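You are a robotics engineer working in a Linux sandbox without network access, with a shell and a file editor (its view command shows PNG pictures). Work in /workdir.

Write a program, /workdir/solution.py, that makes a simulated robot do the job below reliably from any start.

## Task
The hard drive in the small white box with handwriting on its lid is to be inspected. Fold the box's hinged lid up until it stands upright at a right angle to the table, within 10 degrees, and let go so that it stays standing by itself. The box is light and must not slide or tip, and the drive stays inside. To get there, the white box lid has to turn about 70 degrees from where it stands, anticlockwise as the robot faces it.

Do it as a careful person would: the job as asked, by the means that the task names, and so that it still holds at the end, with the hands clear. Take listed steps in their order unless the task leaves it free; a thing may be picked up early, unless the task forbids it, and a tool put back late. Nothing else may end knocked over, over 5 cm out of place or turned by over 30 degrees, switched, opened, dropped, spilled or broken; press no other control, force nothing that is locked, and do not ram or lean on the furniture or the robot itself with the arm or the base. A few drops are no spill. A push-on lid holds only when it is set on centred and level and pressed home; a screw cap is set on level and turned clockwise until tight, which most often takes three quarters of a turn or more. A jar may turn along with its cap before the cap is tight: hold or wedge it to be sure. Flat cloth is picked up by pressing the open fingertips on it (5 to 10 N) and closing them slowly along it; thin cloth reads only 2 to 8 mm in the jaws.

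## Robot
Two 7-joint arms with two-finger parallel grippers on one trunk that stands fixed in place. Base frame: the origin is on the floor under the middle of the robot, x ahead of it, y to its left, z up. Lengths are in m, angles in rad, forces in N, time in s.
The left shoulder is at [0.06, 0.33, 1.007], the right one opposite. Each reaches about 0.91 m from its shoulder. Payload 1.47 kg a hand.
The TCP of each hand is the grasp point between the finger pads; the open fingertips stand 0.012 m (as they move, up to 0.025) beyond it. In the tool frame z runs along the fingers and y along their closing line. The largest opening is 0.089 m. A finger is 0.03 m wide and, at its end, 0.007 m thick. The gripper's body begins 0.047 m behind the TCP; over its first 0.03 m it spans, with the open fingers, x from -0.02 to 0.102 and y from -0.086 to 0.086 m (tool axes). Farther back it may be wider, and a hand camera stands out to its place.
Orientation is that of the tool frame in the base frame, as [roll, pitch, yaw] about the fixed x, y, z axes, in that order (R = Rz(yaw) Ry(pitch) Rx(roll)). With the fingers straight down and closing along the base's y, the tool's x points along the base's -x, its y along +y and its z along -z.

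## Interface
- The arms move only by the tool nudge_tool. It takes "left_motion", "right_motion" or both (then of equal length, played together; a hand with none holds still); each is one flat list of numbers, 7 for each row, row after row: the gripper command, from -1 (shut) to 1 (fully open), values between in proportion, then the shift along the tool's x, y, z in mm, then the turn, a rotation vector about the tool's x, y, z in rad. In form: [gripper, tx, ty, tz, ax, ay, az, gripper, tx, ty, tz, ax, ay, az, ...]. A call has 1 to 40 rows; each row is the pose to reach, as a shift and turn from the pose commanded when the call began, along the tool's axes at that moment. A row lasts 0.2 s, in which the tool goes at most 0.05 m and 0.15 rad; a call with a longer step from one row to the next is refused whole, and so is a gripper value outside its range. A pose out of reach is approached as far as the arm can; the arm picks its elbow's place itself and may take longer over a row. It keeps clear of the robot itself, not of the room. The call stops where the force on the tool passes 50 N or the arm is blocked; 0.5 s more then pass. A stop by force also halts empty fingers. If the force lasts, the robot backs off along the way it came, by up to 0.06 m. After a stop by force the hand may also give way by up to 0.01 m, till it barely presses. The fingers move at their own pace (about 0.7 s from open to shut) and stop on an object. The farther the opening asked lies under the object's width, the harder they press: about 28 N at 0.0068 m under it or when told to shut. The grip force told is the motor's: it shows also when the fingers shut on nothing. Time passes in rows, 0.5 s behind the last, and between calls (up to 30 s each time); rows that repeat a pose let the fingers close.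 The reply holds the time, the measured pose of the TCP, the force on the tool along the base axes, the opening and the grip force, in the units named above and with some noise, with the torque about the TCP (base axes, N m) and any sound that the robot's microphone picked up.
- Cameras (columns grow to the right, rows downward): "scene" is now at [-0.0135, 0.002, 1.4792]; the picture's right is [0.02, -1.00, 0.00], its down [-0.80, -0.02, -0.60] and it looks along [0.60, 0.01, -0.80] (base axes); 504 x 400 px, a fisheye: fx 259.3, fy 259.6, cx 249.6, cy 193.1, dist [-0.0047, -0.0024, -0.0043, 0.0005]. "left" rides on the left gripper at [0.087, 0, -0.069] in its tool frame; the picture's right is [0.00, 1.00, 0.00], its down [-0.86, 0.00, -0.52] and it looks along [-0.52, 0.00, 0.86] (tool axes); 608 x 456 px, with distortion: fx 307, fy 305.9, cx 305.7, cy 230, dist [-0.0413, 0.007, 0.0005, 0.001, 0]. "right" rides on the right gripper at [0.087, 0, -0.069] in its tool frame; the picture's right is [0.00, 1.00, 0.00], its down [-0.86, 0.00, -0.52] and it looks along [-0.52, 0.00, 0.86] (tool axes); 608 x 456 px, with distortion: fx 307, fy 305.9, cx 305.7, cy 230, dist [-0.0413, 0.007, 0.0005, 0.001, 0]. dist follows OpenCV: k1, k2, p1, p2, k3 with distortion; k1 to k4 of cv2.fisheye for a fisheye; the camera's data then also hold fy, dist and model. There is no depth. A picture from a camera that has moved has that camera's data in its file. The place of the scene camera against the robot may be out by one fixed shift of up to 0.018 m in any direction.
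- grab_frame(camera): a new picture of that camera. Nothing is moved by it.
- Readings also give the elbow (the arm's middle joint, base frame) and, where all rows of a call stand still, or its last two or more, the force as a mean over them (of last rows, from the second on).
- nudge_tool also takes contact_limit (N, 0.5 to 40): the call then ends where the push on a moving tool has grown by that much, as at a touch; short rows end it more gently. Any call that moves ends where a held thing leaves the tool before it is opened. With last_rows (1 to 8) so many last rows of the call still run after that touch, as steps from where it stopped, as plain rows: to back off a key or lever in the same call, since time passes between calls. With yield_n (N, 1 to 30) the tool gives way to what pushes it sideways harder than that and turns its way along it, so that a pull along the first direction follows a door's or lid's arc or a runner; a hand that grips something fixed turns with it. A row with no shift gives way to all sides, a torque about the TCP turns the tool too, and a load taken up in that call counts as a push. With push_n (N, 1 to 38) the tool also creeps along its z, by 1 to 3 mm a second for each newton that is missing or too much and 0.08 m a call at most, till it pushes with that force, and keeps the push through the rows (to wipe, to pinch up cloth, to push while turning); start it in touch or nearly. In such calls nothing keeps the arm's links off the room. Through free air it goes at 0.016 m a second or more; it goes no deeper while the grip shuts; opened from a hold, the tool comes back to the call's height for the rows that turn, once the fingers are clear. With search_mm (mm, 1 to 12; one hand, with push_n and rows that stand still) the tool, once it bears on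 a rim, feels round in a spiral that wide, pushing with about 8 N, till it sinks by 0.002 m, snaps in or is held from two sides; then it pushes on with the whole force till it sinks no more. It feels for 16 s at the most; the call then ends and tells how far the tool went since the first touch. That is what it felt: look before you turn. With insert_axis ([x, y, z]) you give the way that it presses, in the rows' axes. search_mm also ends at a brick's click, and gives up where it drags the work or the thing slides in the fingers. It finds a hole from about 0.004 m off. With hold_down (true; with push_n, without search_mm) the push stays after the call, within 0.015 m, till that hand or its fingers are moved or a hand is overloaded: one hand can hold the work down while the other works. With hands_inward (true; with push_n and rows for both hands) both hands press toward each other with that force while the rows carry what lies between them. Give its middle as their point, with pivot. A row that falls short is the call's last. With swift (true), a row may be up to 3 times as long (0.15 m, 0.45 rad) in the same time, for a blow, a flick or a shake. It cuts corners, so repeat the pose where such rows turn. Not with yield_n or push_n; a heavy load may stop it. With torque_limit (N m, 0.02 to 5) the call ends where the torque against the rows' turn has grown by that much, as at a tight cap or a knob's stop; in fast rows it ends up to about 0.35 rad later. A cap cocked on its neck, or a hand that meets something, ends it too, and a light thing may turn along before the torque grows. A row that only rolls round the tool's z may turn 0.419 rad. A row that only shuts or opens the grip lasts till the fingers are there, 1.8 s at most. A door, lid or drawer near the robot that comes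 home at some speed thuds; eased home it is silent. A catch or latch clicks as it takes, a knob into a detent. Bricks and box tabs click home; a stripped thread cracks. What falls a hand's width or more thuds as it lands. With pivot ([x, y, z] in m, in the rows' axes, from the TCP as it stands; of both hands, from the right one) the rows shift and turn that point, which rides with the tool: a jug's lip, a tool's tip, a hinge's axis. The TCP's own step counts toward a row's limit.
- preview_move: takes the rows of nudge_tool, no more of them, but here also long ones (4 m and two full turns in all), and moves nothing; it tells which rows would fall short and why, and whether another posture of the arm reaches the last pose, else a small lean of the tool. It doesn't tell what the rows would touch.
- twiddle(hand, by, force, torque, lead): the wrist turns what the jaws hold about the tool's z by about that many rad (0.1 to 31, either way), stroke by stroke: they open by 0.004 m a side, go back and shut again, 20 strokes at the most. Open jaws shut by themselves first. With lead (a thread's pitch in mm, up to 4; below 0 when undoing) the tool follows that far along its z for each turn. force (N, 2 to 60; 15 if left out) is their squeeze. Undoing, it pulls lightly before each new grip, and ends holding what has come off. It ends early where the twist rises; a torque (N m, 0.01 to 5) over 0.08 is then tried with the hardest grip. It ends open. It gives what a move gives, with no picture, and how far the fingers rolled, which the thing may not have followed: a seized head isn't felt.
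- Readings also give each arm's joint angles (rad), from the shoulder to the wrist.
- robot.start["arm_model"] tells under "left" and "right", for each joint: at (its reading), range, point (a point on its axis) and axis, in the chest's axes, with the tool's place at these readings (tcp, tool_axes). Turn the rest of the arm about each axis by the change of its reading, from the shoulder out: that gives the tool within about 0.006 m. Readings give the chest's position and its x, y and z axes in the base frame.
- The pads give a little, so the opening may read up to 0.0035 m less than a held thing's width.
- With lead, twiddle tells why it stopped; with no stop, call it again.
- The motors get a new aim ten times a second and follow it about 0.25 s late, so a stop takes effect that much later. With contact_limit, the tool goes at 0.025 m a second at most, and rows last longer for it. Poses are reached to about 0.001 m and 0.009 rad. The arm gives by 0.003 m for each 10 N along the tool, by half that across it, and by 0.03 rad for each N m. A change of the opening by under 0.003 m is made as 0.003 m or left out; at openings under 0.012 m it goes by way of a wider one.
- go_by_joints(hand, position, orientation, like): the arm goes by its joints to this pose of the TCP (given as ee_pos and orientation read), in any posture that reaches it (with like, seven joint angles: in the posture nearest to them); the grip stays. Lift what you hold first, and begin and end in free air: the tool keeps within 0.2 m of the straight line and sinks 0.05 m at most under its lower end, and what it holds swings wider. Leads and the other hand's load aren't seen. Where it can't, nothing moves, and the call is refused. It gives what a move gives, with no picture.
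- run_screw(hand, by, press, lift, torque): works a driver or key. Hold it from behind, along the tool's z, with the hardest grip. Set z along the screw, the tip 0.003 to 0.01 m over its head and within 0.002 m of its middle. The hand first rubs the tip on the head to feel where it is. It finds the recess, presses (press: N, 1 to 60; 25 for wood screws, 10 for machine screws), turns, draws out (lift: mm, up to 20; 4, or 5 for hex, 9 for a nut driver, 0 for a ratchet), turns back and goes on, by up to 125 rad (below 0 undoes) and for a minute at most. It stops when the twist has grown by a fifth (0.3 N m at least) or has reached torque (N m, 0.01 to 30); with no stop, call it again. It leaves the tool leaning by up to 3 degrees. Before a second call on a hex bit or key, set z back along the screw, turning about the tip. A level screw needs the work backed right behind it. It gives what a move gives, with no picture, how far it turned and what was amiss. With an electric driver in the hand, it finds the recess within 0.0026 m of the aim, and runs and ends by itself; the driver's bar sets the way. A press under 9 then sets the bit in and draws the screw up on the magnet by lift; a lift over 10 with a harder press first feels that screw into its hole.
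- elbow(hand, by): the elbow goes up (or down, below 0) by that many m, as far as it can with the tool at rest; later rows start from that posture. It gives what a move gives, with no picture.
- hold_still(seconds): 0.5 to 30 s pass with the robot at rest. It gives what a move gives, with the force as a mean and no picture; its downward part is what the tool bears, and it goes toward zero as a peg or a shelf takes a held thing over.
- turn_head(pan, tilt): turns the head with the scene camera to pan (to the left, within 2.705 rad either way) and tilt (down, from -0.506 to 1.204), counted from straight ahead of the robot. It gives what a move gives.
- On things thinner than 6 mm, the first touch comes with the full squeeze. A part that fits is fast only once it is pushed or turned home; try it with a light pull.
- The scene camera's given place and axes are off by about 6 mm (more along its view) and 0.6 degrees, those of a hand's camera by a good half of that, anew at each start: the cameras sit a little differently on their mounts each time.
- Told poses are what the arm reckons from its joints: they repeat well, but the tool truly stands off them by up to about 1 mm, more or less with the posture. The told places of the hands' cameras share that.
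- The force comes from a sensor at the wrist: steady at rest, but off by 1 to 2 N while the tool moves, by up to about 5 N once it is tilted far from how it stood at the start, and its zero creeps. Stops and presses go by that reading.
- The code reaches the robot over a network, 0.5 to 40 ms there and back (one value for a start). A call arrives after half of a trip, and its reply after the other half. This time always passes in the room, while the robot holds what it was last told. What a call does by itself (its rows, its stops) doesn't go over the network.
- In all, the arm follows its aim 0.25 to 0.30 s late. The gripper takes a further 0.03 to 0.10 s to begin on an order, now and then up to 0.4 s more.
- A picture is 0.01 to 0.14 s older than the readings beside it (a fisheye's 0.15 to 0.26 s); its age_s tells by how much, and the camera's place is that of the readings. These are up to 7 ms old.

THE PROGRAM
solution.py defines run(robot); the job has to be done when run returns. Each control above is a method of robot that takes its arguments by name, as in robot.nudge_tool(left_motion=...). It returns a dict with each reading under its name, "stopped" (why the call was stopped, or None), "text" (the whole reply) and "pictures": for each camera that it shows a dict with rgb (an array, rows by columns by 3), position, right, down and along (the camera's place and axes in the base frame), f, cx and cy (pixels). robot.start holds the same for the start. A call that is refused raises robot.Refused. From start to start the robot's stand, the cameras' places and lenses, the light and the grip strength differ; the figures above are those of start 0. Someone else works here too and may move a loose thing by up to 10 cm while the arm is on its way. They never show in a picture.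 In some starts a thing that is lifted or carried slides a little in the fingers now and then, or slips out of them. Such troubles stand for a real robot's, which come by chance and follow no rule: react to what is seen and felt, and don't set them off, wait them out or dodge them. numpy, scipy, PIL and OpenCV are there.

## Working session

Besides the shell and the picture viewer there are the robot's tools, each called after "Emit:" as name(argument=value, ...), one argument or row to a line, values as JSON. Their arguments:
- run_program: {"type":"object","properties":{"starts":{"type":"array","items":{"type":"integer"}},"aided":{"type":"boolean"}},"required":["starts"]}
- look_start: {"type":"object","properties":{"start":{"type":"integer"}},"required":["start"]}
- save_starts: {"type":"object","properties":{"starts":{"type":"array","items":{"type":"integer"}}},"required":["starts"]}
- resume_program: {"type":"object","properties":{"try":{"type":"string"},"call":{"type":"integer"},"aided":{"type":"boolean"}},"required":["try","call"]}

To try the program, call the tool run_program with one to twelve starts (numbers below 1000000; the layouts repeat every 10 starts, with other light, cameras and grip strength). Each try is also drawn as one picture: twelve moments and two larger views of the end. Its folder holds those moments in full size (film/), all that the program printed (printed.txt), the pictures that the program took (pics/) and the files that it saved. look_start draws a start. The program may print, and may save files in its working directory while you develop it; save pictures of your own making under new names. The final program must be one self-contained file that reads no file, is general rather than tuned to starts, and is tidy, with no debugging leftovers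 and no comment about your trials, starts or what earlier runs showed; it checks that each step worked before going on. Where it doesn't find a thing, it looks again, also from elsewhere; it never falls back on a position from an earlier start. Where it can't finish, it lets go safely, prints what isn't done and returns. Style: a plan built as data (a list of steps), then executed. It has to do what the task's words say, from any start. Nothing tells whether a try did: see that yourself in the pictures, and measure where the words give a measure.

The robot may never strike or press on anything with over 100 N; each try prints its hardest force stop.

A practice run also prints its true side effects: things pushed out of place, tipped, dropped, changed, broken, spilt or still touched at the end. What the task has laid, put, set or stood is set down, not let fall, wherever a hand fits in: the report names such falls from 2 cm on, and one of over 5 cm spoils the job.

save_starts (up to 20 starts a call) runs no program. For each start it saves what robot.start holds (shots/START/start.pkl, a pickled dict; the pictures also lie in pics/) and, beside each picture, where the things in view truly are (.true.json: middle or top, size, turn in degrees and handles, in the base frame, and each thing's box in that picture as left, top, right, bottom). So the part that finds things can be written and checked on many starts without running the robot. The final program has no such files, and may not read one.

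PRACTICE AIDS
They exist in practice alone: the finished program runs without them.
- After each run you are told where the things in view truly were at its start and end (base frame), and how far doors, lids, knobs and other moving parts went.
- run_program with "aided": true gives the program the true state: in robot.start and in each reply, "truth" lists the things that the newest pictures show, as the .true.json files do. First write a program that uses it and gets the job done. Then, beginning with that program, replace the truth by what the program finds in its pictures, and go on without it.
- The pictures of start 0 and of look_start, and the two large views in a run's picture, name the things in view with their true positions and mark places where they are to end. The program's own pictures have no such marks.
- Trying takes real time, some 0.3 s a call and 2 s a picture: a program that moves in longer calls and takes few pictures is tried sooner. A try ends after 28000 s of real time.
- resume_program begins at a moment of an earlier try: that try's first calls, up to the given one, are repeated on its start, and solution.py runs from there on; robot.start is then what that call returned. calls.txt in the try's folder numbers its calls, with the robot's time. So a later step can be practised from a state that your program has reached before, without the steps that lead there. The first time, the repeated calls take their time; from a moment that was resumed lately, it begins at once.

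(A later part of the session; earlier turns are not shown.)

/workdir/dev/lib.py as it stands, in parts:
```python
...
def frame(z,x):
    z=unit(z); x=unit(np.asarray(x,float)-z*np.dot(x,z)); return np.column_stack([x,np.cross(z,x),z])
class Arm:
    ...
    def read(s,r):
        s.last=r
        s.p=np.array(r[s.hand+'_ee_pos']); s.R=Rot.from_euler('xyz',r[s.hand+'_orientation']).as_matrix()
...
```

View /workdir/dev/v.png

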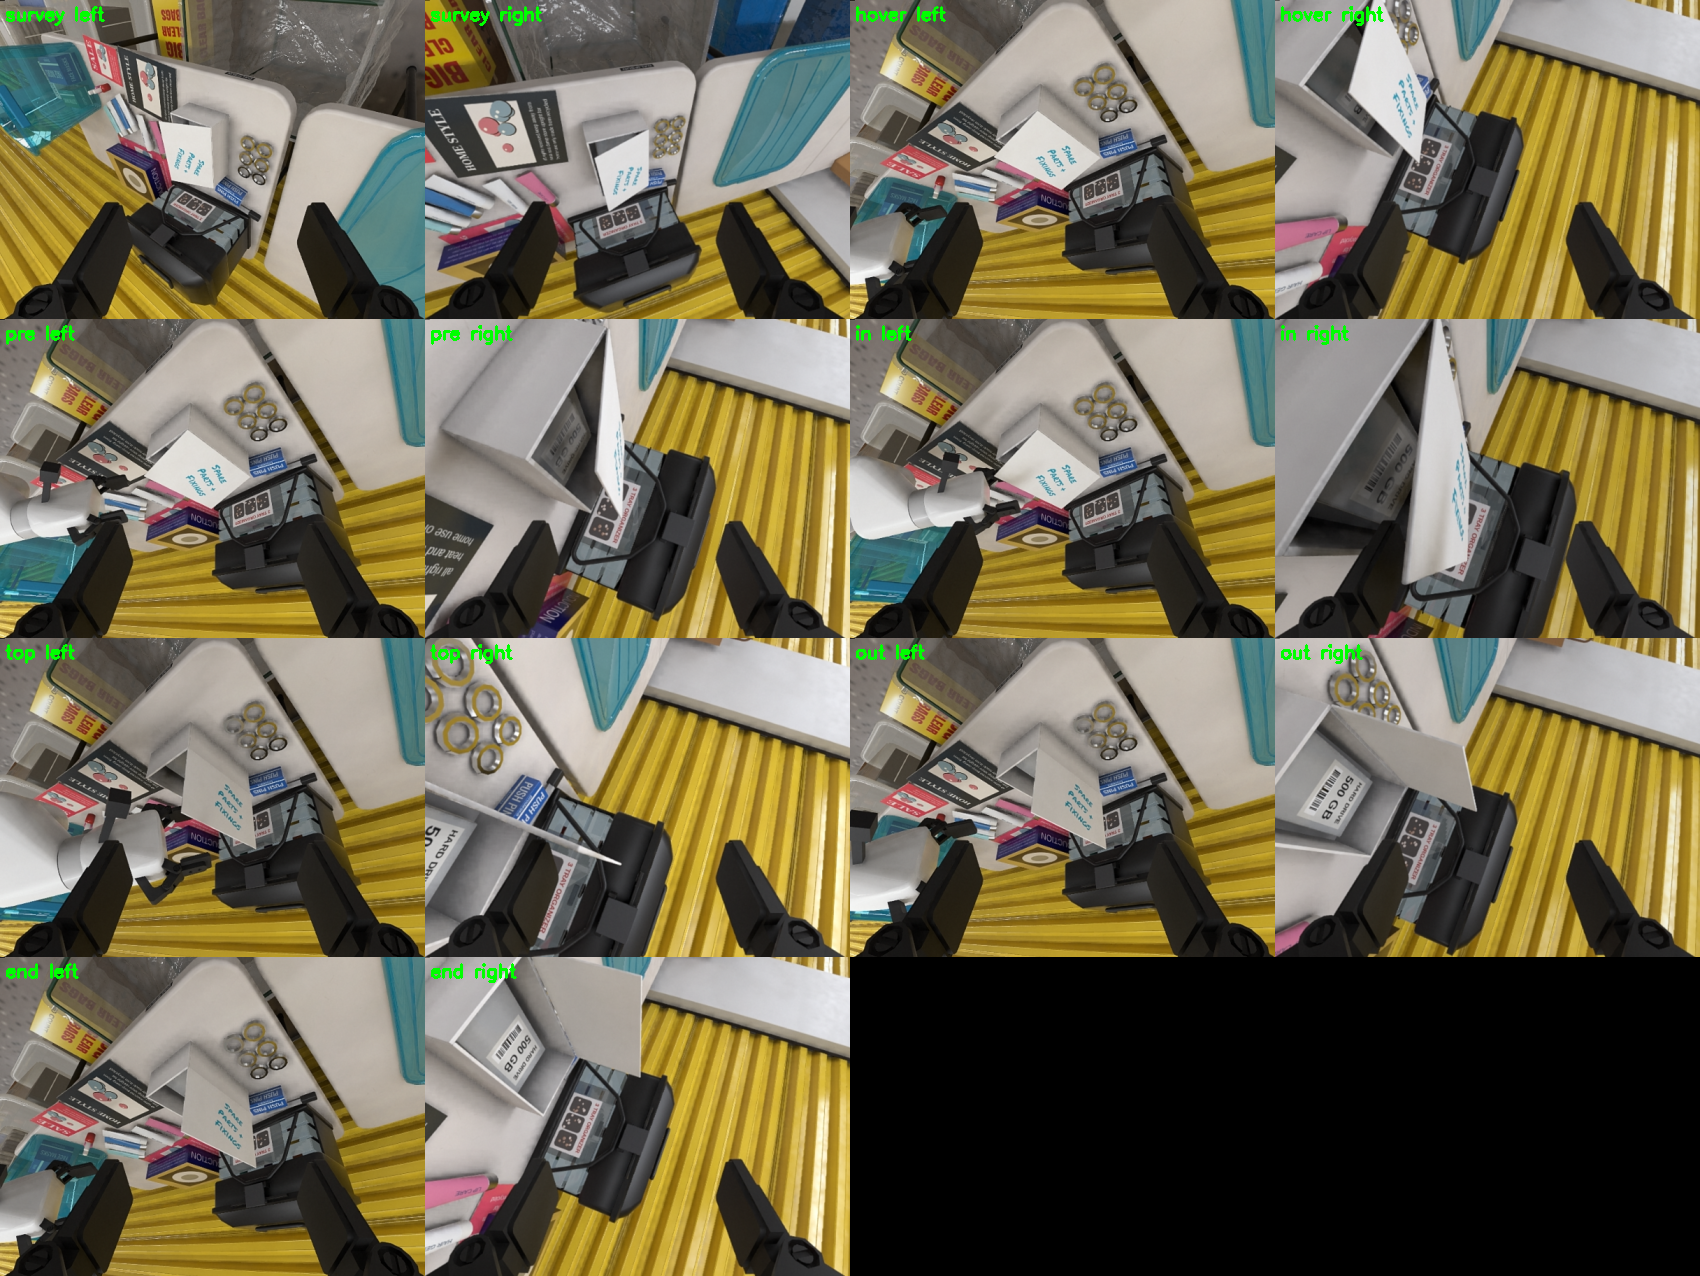

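View /workdir/dev/w.png

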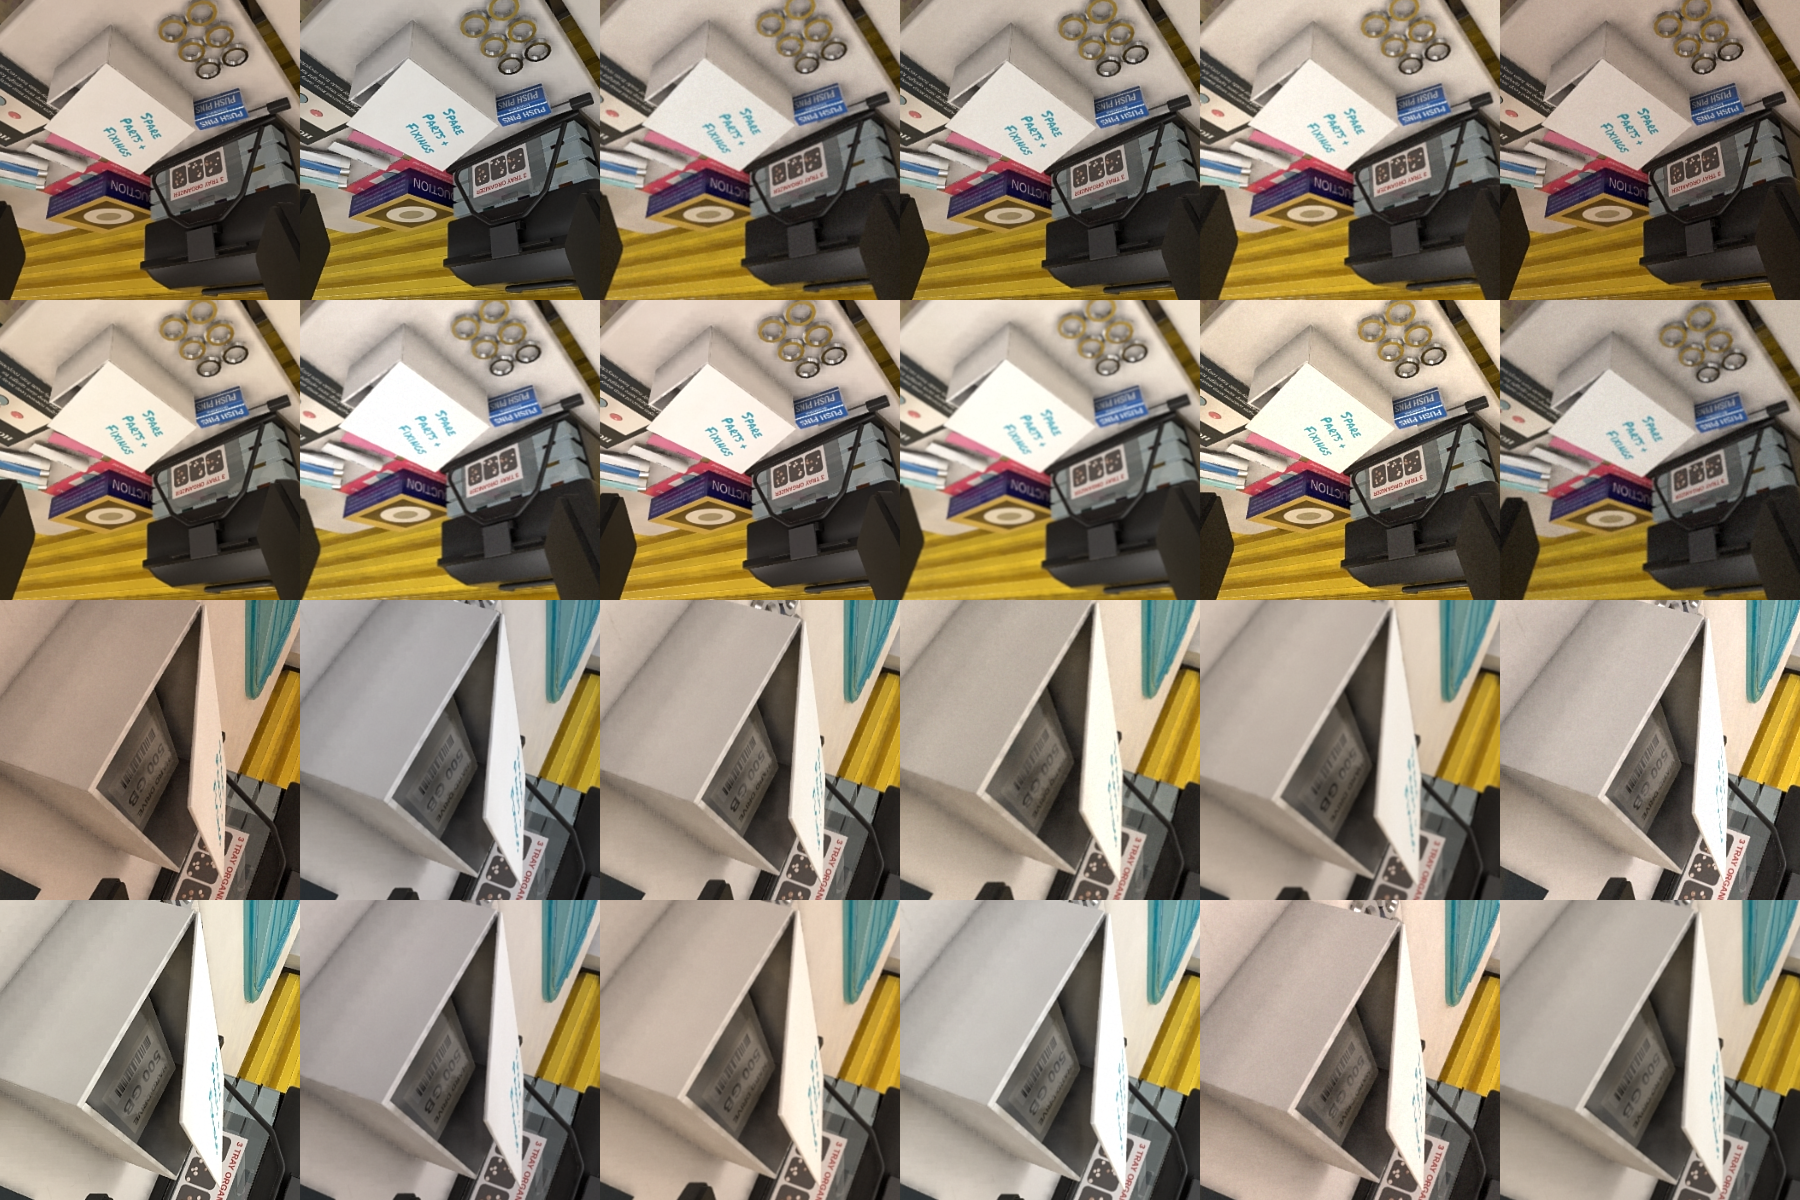

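```bash
cd /workdir; cat > dev/vision.py <<'EOF'
"""Fold the hinged lid of the white mailing box upright.

The hand cameras find the handwriting on the lid and fit an edge model of the box to it. One open
finger then slips under the free corner of the lid and carries it round the hinge. The lid is
never pinched, so the light box feels no more than the friction of its own hinge.

A box state is the array [x, y, z, yaw, lid angle], with x, y, z the middle of the hinge. In the
box's axes x runs along the hinge away from the robot, y to the left and z up; the body of the box
lies to the right of the hinge.
"""
import itertools
from typing import NamedTuple

import cv2
import numpy as np
from scipy import ndimage
from scipy.spatial.transform import Rotation

YAW, ANGLE = 3, 4
UP = np.array([0.0, 0.0, 1.0])

# The box (m, rad).
LENGTH, WIDTH, HEIGHT, CARD = 0.205, 0.135, 0.075, 0.003
WRITING = np.array([0.025, -0.062, 0.0])
AJAR, UPRIGHT = np.radians(20), np.radians(90)

# The gripper, in tool axes: blocks that hide what lies behind them.
HAND_BLOCKS = (
    ((-0.018, 0.041, -0.035), (0.018, 0.060, 0.016)),
    ((-0.018, -0.060, -0.035), (0.018, -0.041, 0.016)),
    ((-0.025, -0.090, -0.080), (0.025, 0.090, -0.035)),
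    ((-0.045, -0.050, -0.300), (0.045, 0.050, -0.060)),
)
MOUNT_ERROR = np.array([0.003, 0.003, 0.003, 0.005, 0.005, 0.005])

# Seeing.
EDGE_CONTRAST = 3.0
DIRECTIONS = 12
MIN_SUPPORT = 0.6


def unit(vector):
    return vector / np.linalg.norm(vector, axis=-1, keepdims=True)


# ---------------------------------------------------------------- the model of the box

def body_axes(box):
    return Rotation.from_rotvec(box[..., YAW, None] * UP).as_matrix()


def lid_axes(box):
    return body_axes(box) @ Rotation.from_rotvec(box[..., ANGLE, None] * [-1, 0, 0]).as_matrix()


class Edges(NamedTuple):
    """Points along edges, in the axes of the part (lid or body) that they belong to."""
    point: np.ndarray
    tangent: np.ndarray
    faces: np.ndarray
    on_lid: np.ndarray

    def pick(self, which):
        return Edges(*(field[which] for field in self))

    def place(self, box):
        """Their points, tangents and the normals of both faces in the base frame."""
        body, lid = np.swapaxes(body_axes(box), -1, -2), np.swapaxes(lid_axes(box), -1, -2)

        def turned(vectors):
            return np.where(self.on_lid[:, None], vectors @ lid, vectors @ body)

        return (box[..., None, :3] + turned(self.point), turned(self.tangent),
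                turned(self.faces[:, 0]), turned(self.faces[:, 1]))


def block_edges(low, high, spacing=0.008):
    """Yields (point, tangent, normals of both faces) along the twelve edges of a block."""
    bounds, axes = np.array([low, high]), np.eye(3)
    for along, i, j in itertools.product(range(3), range(2), range(2)):
        first, second = (along + 1) % 3, (along + 2) % 3
        faces = np.array([(2 * i - 1) * axes[first], (2 * j - 1) * axes[second]])
        corner = bounds[i, first] * axes[first] + bounds[j, second] * axes[second]
        for position in np.arange(low[along] + spacing, high[along] - spacing / 2, spacing):
            yield corner + position * axes[along], axes[along], faces


LID = np.array([[-LENGTH / 2, -WIDTH, -CARD / 2], [LENGTH / 2, 0, CARD / 2]])
BODY = np.array([[-LENGTH / 2, -WIDTH, -HEIGHT - CARD / 2], [LENGTH / 2, 0, -CARD / 2]])
CAVITY = BODY + [[CARD, CARD, CARD], [-CARD, -CARD, 0]]
WALLS = ([BODY[0], [CAVITY[0, 0], *BODY[1, 1:]]], [[CAVITY[1, 0], *BODY[0, 1:]], BODY[1]],
         [BODY[0], [BODY[1, 0], CAVITY[0, 1], BODY[1, 2]]],
         [[BODY[0, 0], CAVITY[1, 1], BODY[0, 2]], BODY[1]])


def model_edges():
    rows = [(*edge, True) for edge in block_edges(*LID)]
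    rows += [(*edge, False) for edge in block_edges(*BODY)]
    rows += [(point, tangent, faces * [-1, -1, 1], False)
             for point, tangent, faces in block_edges(*CAVITY) if faces[:, 2].max() > 0]
    return Edges(*(np.array(column) for column in zip(*rows)))


EDGES = model_edges()
LID_OUTLINE = EDGES.pick(np.flatnonzero(EDGES.on_lid & (EDGES.point[:, 2] > 0))[::2])


def hidden_by(block, origin, axes, eye, points):
    """Tells for each point whether the block lies between it and the eye."""
    start, rays = (eye - origin) @ axes, (points - eye) @ axes
    rays = np.where(np.abs(rays) < 1e-9, 1e-9, rays)
    cuts = (np.asarray(block)[:, None] - start) / rays
    enter, leave = cuts.min(axis=0).max(axis=1), cuts.max(axis=0).min(axis=1)
    return (leave - enter > 1e-3) & (leave > 0) & (enter < 0.998)


# ---------------------------------------------------------------- pictures

class View:
    """One picture of a hand camera, with the poses of the hands that may stand in it."""

    def __init__(self, picture, hand_poses):
        self.rgb = np.asarray(picture["rgb"], np.float32)
        self.eye = np.asarray(picture["position"], float)
        self.axes = np.column_stack([picture[key] for key in ("right", "down", "along")])
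        self.focal = np.array([picture["f"], picture.get("fy", picture["f"])])
        self.centre = np.array([picture["cx"], picture["cy"]])
        self.dist = np.asarray(picture.get("dist", np.zeros(5)), float)
        self.hand_poses = hand_poses
        self.size = np.array(self.rgb.shape[1::-1])
        self.smooth = cv2.GaussianBlur(self.rgb, (0, 0), 0.8)

    def project(self, points, mount=np.zeros(6)):
        """Pixels of the points; mount is a shift and turn of the camera in its own axes."""
        local = ((points - self.eye) @ self.axes - mount[:3]) @ Rotation.from_rotvec(mount[3:]).as_matrix()
        x, y = np.moveaxis(np.clip(local[..., :2] / np.maximum(local[..., 2:], 1e-3), -2, 2), -1, 0)
        k1, k2, p1, p2, k3 = self.dist
        r2 = x * x + y * y
        radial = 1 + r2 * (k1 + r2 * (k2 + r2 * k3))
        bent = np.stack([x * radial + 2 * p1 * x * y + p2 * (r2 + 2 * x * x),
                         y * radial + 2 * p2 * x * y + p1 * (r2 + 2 * y * y)], axis=-1)
        return bent * self.focal + self.centre

    def ray(self, pixel):
        flat = ((np.asarray(pixel, float) - self.centre) / self.focal).reshape(1, 1, 2)
        return unit(self.axes @ [*cv2.undistortPoints(flat, np.eye(3), self.dist).ravel(), 1.0])

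    def holds(self, pixels, margin=3):
        return ((pixels > margin) & (pixels < self.size - 1 - margin)).all(axis=-1)

    def trace(self, edges, box, mount=np.zeros(6)):
        """Pixels of the edge points and the directions of the edges there."""
        points, tangents = edges.place(box)[:2]
        pixels = self.project(points, mount)
        return pixels, unit(self.project(points + 0.002 * tangents, mount) - pixels + 1e-9)

    def outline(self, box, mount):
        """The edges of the model that show as outlines in this picture."""
        points, _, first, second = EDGES.place(box)
        eye = self.eye + self.axes @ mount[:3]
        shown = ((eye - points) * first).sum(axis=1) * ((eye - points) * second).sum(axis=1) < 0
        blocks = [(LID, box[:3], lid_axes(box))]
        blocks += [(wall, box[:3], body_axes(box)) for wall in WALLS]
        blocks += [(block, *pose) for pose in self.hand_poses for block in HAND_BLOCKS]
        for block in blocks:
            shown &= ~hidden_by(*block, eye, points)
        return EDGES.pick(shown & self.holds(self.project(points, mount)))

    def match(self, pixels, tangents, reach):
        """Looks across each edge point for a step in colour: (normals, offsets, strengths)."""
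        normals = tangents[:, ::-1] * [1, -1]
        across = np.arange(-2.5 * reach - 1.5, 2.5 * reach + 1.6, 0.5)
        grid = (pixels[:, None, None] + across[:, None, None] * normals[:, None, None]
                + np.arange(-3.0, 3.1)[:, None] * tangents[:, None, None])
        strips = cv2.remap(self.smooth, grid.reshape(len(pixels), -1, 2).astype(np.float32), None,
                           cv2.INTER_LINEAR, borderMode=cv2.BORDER_REPLICATE)
        profiles = strips.reshape(*grid.shape[:3], 3).mean(axis=2)
        slope = np.sqrt((np.gradient(profiles, 0.5, axis=1) ** 2).mean(axis=2))
        before, here, after = slope[:, :-2], slope[:, 1:-1], slope[:, 2:]
        strength = np.where((here > before) & (here >= after), here ** 2 / (here ** 2 + EDGE_CONTRAST ** 2), 0)
        offset = across[1:-1] + 0.25 * (after - before) / np.maximum(2 * here - before - after, 1e-6)
        best = (strength * np.exp(-0.5 * (across[1:-1] / reach) ** 2)).argmax(axis=1)
        rows = np.arange(len(pixels))
        return normals, np.where(strength[rows, best] > 0, offset[rows, best], 0), strength[rows, best]

    def edge_maps(self):
        """For each of DIRECTIONS, how near each pixel is to an edge that runs that way."""
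        grey = self.smooth.min(axis=2)
        dx, dy = (cv2.Sobel(grey, cv2.CV_32F, *order) / 8 for order in ((1, 0), (0, 1)))
        slope2 = dx * dx + dy * dy
        maps = []
        for way in np.arange(DIRECTIONS) * np.pi / DIRECTIONS:
            across2 = (dy * np.cos(way) - dx * np.sin(way)) ** 2
            strength = (across2 / (slope2 + 1e-6)) ** 10 * slope2 / (slope2 + EDGE_CONTRAST ** 2)
            maps.append(cv2.GaussianBlur(cv2.dilate(strength, np.ones((3, 3))), (0, 0), 2))
        return np.array(maps)

    def ink(self):
        """Marks thin blue-green strokes on white."""
        paper = cv2.morphologyEx(self.smooth, cv2.MORPH_CLOSE, np.ones((11, 11))) + 1
        red, green, blue = np.moveaxis(self.smooth / paper, -1, 0)
        white = ((paper.min(axis=2) > 0.65 * paper.max(axis=2))
                 & (paper.max(axis=2) > 0.5 * np.percentile(paper.max(axis=2), 98)))
        return white & (np.minimum(green, blue) - red > 0.08)

    def writings(self, count=2):
        """Pixels at the middles of the densest patches of ink."""
        density = cv2.GaussianBlur(self.ink().astype(np.float32), (0, 0), 12)
        rows, columns = np.nonzero((density == ndimage.maximum_filter(density, 41)) & (density > 0.02))
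        return [(columns[i], rows[i]) for i in np.argsort(-density[rows, columns])[:count]]


# ---------------------------------------------------------------- fitting the model

class Fit(NamedTuple):
    box: np.ndarray
    mounts: np.ndarray
    support: float


def refine(views, box, mounts, reaches=(8, 8, 5, 5, 3, 3, 2, 2, 1.5, 1.5)):
    """Draws the model's outlines onto the edges in the pictures, letting the cameras shift a little."""
    state = np.concatenate([box, np.ravel(mounts)])
    prior = np.concatenate([np.zeros(5), np.tile(MOUNT_ERROR ** -2, len(views))])
    for reach in reaches:
        normal, pull, supports = np.diag(prior + 100.0), -prior * state, []
        for index, view in enumerate(views):
            own = np.r_[0:5, 5 + 6 * index:11 + 6 * index]
            values = state[own]
            edges = view.outline(values[:5], values[5:])
            if len(edges.point) < 30:
                return Fit(box, mounts, 0.0)
            pixels, tangents = view.trace(edges, values[:5], values[5:])
            normals, offsets, strengths = view.match(pixels, tangents, reach)
            moved = [view.project(edges.place(v[:5])[0], v[5:]) for v in values + 1e-5 * np.eye(11)]
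            slopes = ((np.array(moved) - pixels) * normals).sum(axis=2).T / 1e-5
            weights = strengths / (reach ** 2 + 2 * offsets ** 2)
            normal[np.ix_(own, own)] += slopes.T @ (weights[:, None] * slopes)
            pull[own] += slopes.T @ (weights * offsets)
            supports.append(np.mean((strengths > 0.3) & (np.abs(offsets) < 1.5)))
        state = state + np.linalg.solve(normal, pull)
    return Fit(state[:5], state[5:].reshape(-1, 6), min(supports))


def rank(views, boxes):
    """The box states in the order of how well their lids lie on edges in the pictures."""
    scores = np.zeros(len(boxes))
    for view in views:
        pixels, tangents = view.trace(LID_OUTLINE, boxes)
        way = np.rint(np.arctan2(tangents[..., 1], tangents[..., 0]) * DIRECTIONS / np.pi).astype(int)
        spot = np.clip(np.rint(pixels).astype(int), 0, view.size - 1)
        scores += (view.edge_maps()[way % DIRECTIONS, spot[..., 1], spot[..., 0]] * view.holds(pixels)).mean(axis=1)
    return boxes[np.argsort(-scores)]


def boxes_behind(view, pixel, angle):
    """Box states that put the handwriting on, or close to, the ray through the pixel."""
    ray = view.ray(pixel)
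    grid = np.array(list(itertools.product(np.geomspace(0.2, 0.9, 60), np.radians(np.arange(-48, 49, 6)),
                                           (-0.012, 0, 0.012), (-0.008, 0, 0.008))))
    boxes = np.column_stack([view.eye + grid[:, :1] * ray, grid[:, 1], np.full(len(grid), angle)])
    on_lid = WRITING + np.pad(grid[:, 2:], ((0, 0), (0, 1)))
    boxes[:, :3] -= np.einsum("nij,nj->ni", lid_axes(boxes), on_lid)
    return boxes


def search(views, angle):
    """Finds the box anywhere in the pictures, given roughly how far its lid is open."""
    fits = []
    for view in views:
        for pixel in view.writings():
            best = rank(views, boxes_behind(view, pixel, angle))[0]
            fits.append(refine(views, best, np.zeros((len(views), 6))))
    return fits
EOF
cat > dev/data.py <<'EOF'
import pickle,glob,numpy as np,cv2,importlib,sys
def load(pattern,V):
    out=[]
    for d in sorted(glob.glob(pattern),key=lambda s:int(s.split('start')[-1])):
        L=pickle.load(open(d+'/log.pkl','rb'))
        for i in range(0,len(L),2):
            a,b=L[i],L[i+1]
            tr=[t for g in (a,b) for t in g['truth'] if t['name']=='white box lid'][0]
            box=np.array([*tr['pivot'],np.radians(2.0),np.radians(tr['now'])])+[-0.0004,0.0004,0.0005,0,0]
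            hp=list(a['hands'].values())
            out.append((int(d.split('start')[-1]),a['tag'],[V.View(a['pictures']['left'],hp),V.View(b['pictures']['right'],hp)],box))
    return out
def draw(view,box,mount,sc=2):
    im=cv2.resize(view.rgb[:,:,::-1].astype(np.uint8),None,fx=sc,fy=sc,interpolation=cv2.INTER_CUBIC)
    e=view.outline(box,mount); px,t=view.trace(e,box,mount); n,o,s=view.match(px,t,1.5)
    for p,oo,ss in zip(px,o,s): cv2.circle(im,tuple(np.rint((p+0.5)*sc-0.5).astype(int)),1,(0,200,0) if ss>0.3 and abs(oo)<1.5 else (0,0,255),-1)
    return im
EOF
cat > dev/t1.py <<'EOF'
import vision as V, numpy as np, time, cv2
from data import *
np.set_printoptions(precision=1,suppress=True,linewidth=150)
D=load('/workdir/runs/005_start*',V)
K=np.array([1000,1000,1000,57.3,57.3])
res={}; ink=[]
for s,tag,views,box in D:
    f=V.refine(views,box,np.zeros((2,6)))
    res.setdefault(tag,[]).append(np.r_[(f.box-box)*K,f.support*100])
    if tag in('survey','hover'):
        for v,m in zip(views,f.mounts):
            w=v.writings(3); A=V.lid_axes(f.box); o=[]
            for p in w:
                r=v.ray(p); t=(f.box[:3]-v.eye)@A[:,2]/(r@A[:,2]); o.append((v.eye+t*r-f.box[:3])@A*1000)
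            ink.append(o[0][:2])
    if s==4 and tag in('hover','pre','out'): cv2.imwrite(f'{tag}.png',np.hstack([draw(v,f.box,m)[:640,100:900] for v,m in zip(views,f.mounts)]))
for t,r in res.items():
    r=np.array(r); print(t,'mean',r.mean(0),'sd',r.std(0),'max',np.abs(r).max(0)[:5],'minsup',r[:,5].min().round())
print('ink',np.mean(ink,0),np.std(ink,0),np.min(ink,0),np.max(ink,0))
cv2.imwrite('v.png',np.vstack([cv2.imread(f'{t}.png') for t in ('pre','out')]))
EOF
cd dev; time python3 t1.py
```

```text
survey mean [ 3.3 -0.9 -1.5 -0.   0.5 89.6] sd [2.6 1.9 2.6 0.1 0.2 2.7] max [7.4 4.5 6.1 0.3 1. ] minsup 83.0
hover mean [ 1.7 -2.4 -1.  -0.1  0.8 86.1] sd [2.2 2.5 2.4 0.2 0.6 4.7] max [6.1 8.7 6.  0.5 2.2] minsup 78.0
pre mean [ 1.2 -2.1 -0.4 -0.1  0.4 87. ] sd [2.2 2.6 2.1 0.2 0.2 3.7] max [5.4 8.4 4.9 0.6 0.7] minsup 79.0
in mean [ 0.4 -1.7  1.  -0.5 -0.1 81.5] sd [1.4 2.2 1.5 0.4 0.6 9.7] max [2.9 7.1 4.2 1.4 1.9] minsup 56.0
top mean [ 1.9 -1.5 -3.  -0.1  0.1 76.3] sd [3.5 2.2 2.2 0.3 0.5 8.9] max [10.   5.8  5.9  0.6  1.1] minsup 62.0
out mean [ 1.7 -0.7 -2.1 -0.1 -0.5 86.4] sd [1.8 2.8 1.1 0.3 0.3 3.5] max [5.2 7.  3.8 0.6 1.3] minsup 81.0
end mean [ 1.4 -1.2 -1.7 -0.1 -0.3 84.2] sd [1.9 2.8 1.8 0.2 0.4 5.1] max [4.4 7.3 4.9 0.6 1.3] minsup 74.0
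ink [128.9 289.5] [388.8 951.7] [-112.1 -277.8] [1728.2 4483.7]
real	0m20.037s
user	0m18.415s
sys	0m1.736s
```

View /workdir/dev/v.png

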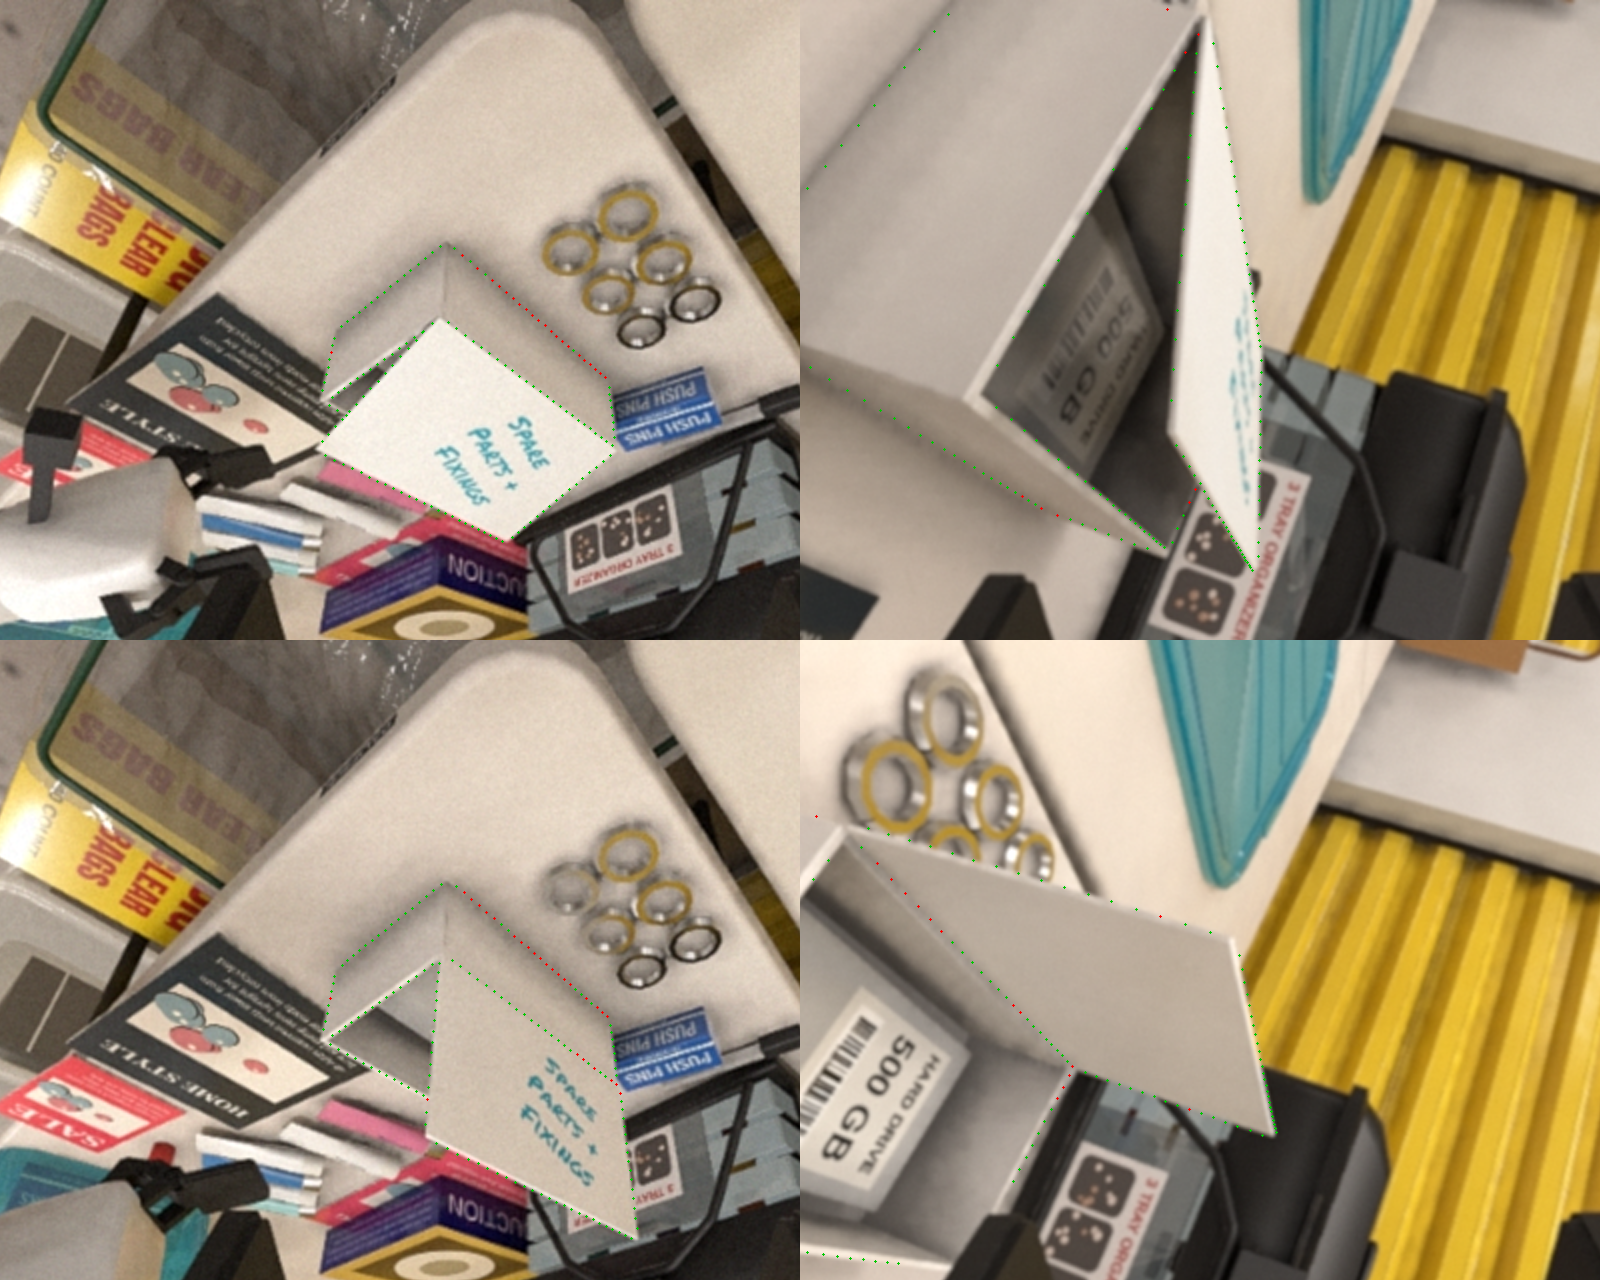

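```bash
cd /workdir/dev; cat > t2.py <<'EOF'
import vision as V, numpy as np, time, cv2
from data import *
np.set_printoptions(precision=1,suppress=True,linewidth=150)
D=load('/workdir/runs/005_start*',V)
ims=[];ink=[];rk={}
for s,tag,views,box in D:
    if tag in('survey','hover','out'):
        f=V.refine(views,box,np.zeros((2,6)))
        for k,(v,m) in enumerate(zip(views,f.mounts)):
            if tag=='out' and k: continue
            w=v.writings(6); A=V.lid_axes(f.box); o=[]
            for p in w:
                r=v.ray(p); t=(f.box[:3]-v.eye)@A[:,2]/(r@A[:,2]); o.append((v.eye+t*r-f.box[:3])@A*1000)
            d=[np.linalg.norm(x[:2]-[35,-65]) for x in o]
            i=int(np.argmin(d)) if d and min(d)<45 else -1
            rk.setdefault((tag,k),[]).append(i)
            if i>=0: ink.append(o[i][:2])
            if i!=0 and len(ims)<6:
                im=v.rgb[:,:,::-1].astype(np.uint8).copy(); im[v.ink()]=(0,0,255)
                for j,p in enumerate(w): cv2.putText(im,str(j),(int(p[0]),int(p[1])),0,0.6,(0,255,0),2)
                ims.append(im)
print(rk); print('ink',np.mean(ink,0),np.std(ink,0),np.min(ink,0),np.max(ink,0))
while len(ims)<6: ims.append(np.zeros((456,608,3),np.uint8))
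cv2.imwrite('v.png',np.vstack([np.hstack(ims[:3]),np.hstack(ims[3:])]))
EOF
python3 t2.py
```

```text
{('survey', 0): [3, 1, 1, 2, 2, 3, 1, 2, 1, 1, 3, 1], ('survey', 1): [3, 0, 3, 3, 5, -1, 0, 0, -1, 2, 5, 0], ('hover', 0): [1, 1, 0, 1, 0, 0, 1, 2, 1, 0, 3, 0], ('hover', 1): [0, 0, 0, 0, 0, 1, 0, 0, 0, 0, 0, 0], ('out', 0): [1, 1, 0, 1, 1, 0, 2, 0, 0, 1, 0, 1]}
ink [ 11.3 -65.9] [4.3 5.6] [  2.3 -77.1] [ 19.4 -52.4]
```

View /workdir/dev/v.png

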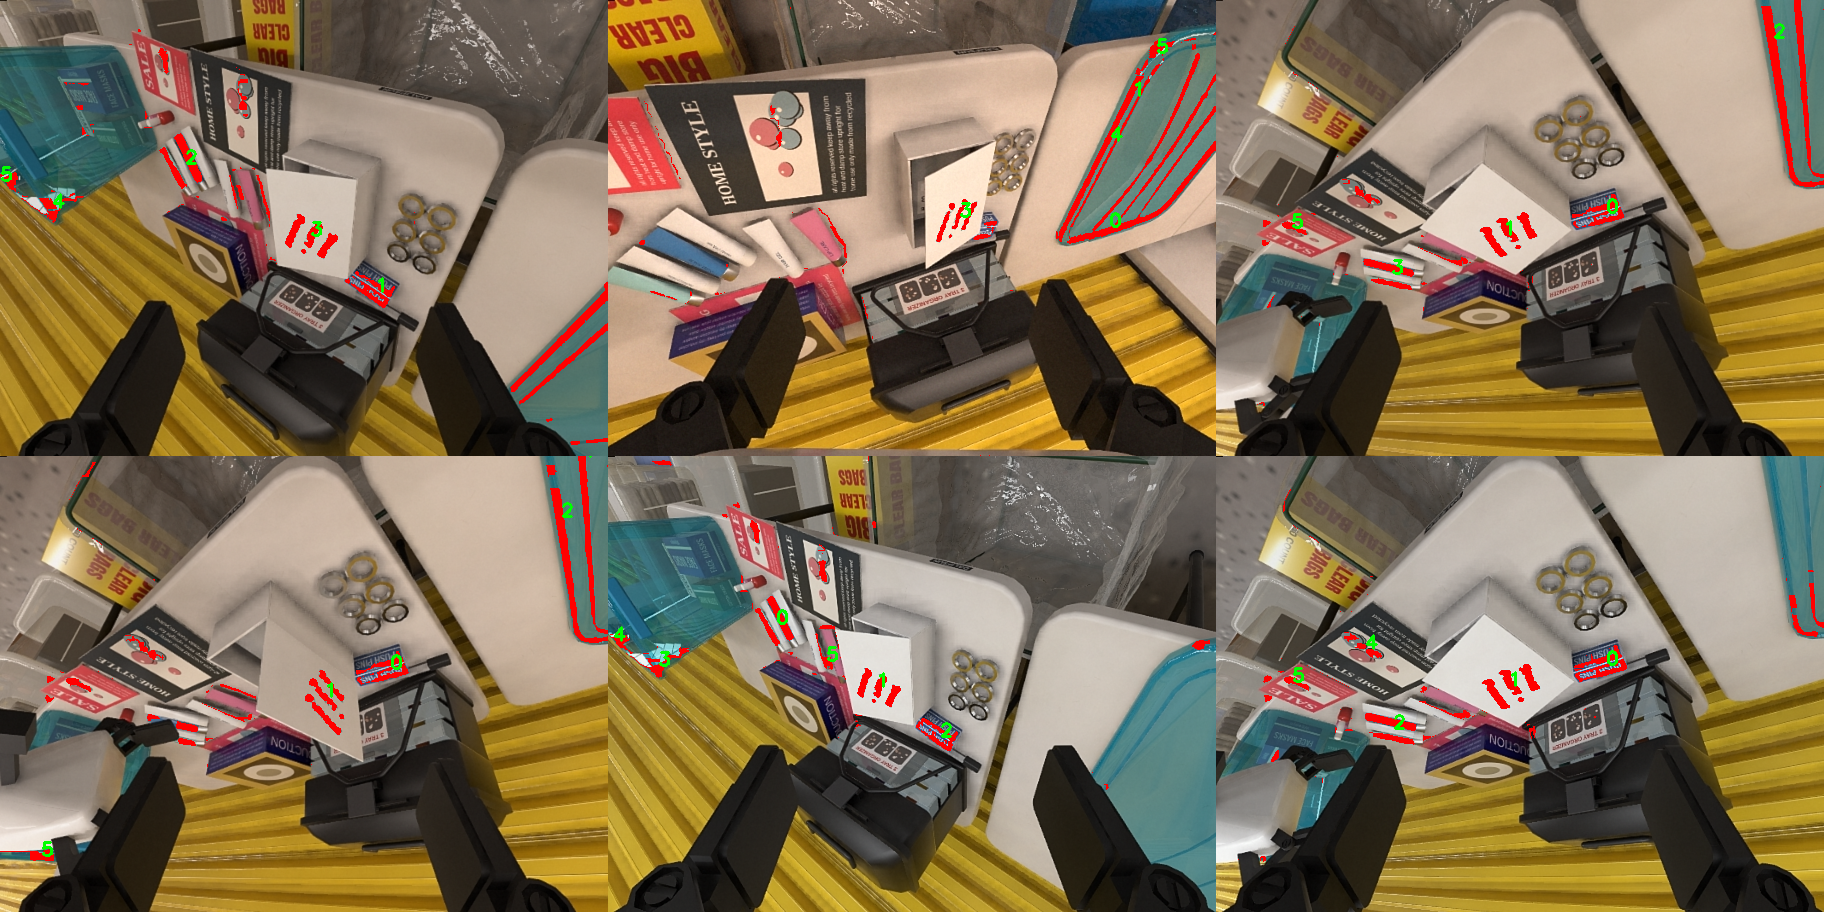

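```bash
cd /workdir/dev; python3 - <<'EOF'
s=open('vision.py').read()
a=s.index("    def ink(self):"); b=s.index("    def writings(")
s=s[:a]+'''    def ink(self):
        """Marks thin blue-green strokes on a plain white ground."""
        grey = self.smooth.mean(axis=2)
        white = np.median(self.smooth[(grey > np.percentile(grey, 80)) & (grey <= np.percentile(grey, 95))], axis=0)
        paper = cv2.morphologyEx(self.smooth, cv2.MORPH_CLOSE, np.ones((13, 13))) + 1
        shade = paper / white
        blank = (shade.min(axis=2) > 0.75 * shade.max(axis=2)) & (shade.min(axis=2) > 0.65)
        plain = cv2.erode(paper[..., 0], np.ones((11, 11))) > 0.8 * cv2.dilate(paper[..., 0], np.ones((11, 11)))
        red, green, blue = np.moveaxis(self.smooth / paper, -1, 0)
        return blank & plain & (np.minimum(green, blue) - red > 0.08) & (green > 0.45)

'''+s[b:]
s=s.replace("WRITING = np.array([0.025, -0.062, 0.0])","WRITING = np.array([0.012, -0.066, 0.0])").replace("density > 0.02","density > 0.01")
open('vision.py','w').write(s)
EOF
python3 t2.py
cat > t3.py <<'EOF'
import vision as V, numpy as np, time, cv2
from data import *
np.set_printoptions(precision=1,suppress=True,linewidth=150)
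D=load('/workdir/runs/005_start*',V)
K=np.array([1000,1000,1000,57.3,57.3])
res={}
for s,tag,views,box in D:
    if tag in('in','top'): continue
    t=time.time(); fits=V.search(views,V.AJAR if box[4]<1 else V.UPRIGHT); t=time.time()-t
    ok=lambda f: np.all(np.abs((f.box-box)*K)<[12,12,12,3,3])
    good=max([f.support for f in fits if ok(f)],default=0); bad=max([f.support for f in fits if not ok(f)],default=0)
    res.setdefault(tag,[]).append((round(good*100),round(bad*100)))
for t_,r in res.items(): print(t_,r)
print(t)
EOF
python3 t3.py
```

```text
{('survey', 0): [0, 0, 0, 0, 0, 0, 0, 1, 0, 0, 1, 0], ('survey', 1): [0, 0, 0, 0, 0, 0, 0, 0, 0, 0, 0, 0], ('hover', 0): [0, 0, 0, 0, 0, 0, 0, 0, 0, 0, 0, 0], ('hover', 1): [0, 0, 0, 0, 0, 0, 0, 0, 0, 0, 0, 0], ('out', 0): [0, 0, 0, 0, 0, 0, 0, 0, 0, 0, 0, 0]}
ink [ 10.9 -66.3] [4.3 5.3] [  2.3 -77.1] [ 19.4 -52.4]
survey [(92, 44), (89, 50), (88, 45), (90, 46), (91, 42), (93, 48), (90, 47), (86, 52), (91, 53), (83, 47), (90, 43), (92, 52)]
hover [(77, 56), (90, 55), (81, 44), (91, 27), (85, 43), (88, 47), (90, 48), (89, 50), (86, 46), (88, 41), (91, 49), (87, 63)]
pre [(82, 54), (87, 54), (80, 58), (88, 45), (86, 47), (81, 46), (93, 0), (89, 49), (85, 54), (86, 54), (91, 61), (85, 57)]
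out [(89, 48), (86, 42), (87, 43), (0, 50), (83, 45), (70, 42), (91, 44), (88, 42), (80, 36), (84, 47), (90, 45), (81, 0)]
end [(85, 52), (81, 55), (75, 55), (89, 43), (65, 41), (85, 47), (90, 57), (83, 38), (85, 44), (84, 47), (92, 53), (75, 41)]
4.153011322021484
```

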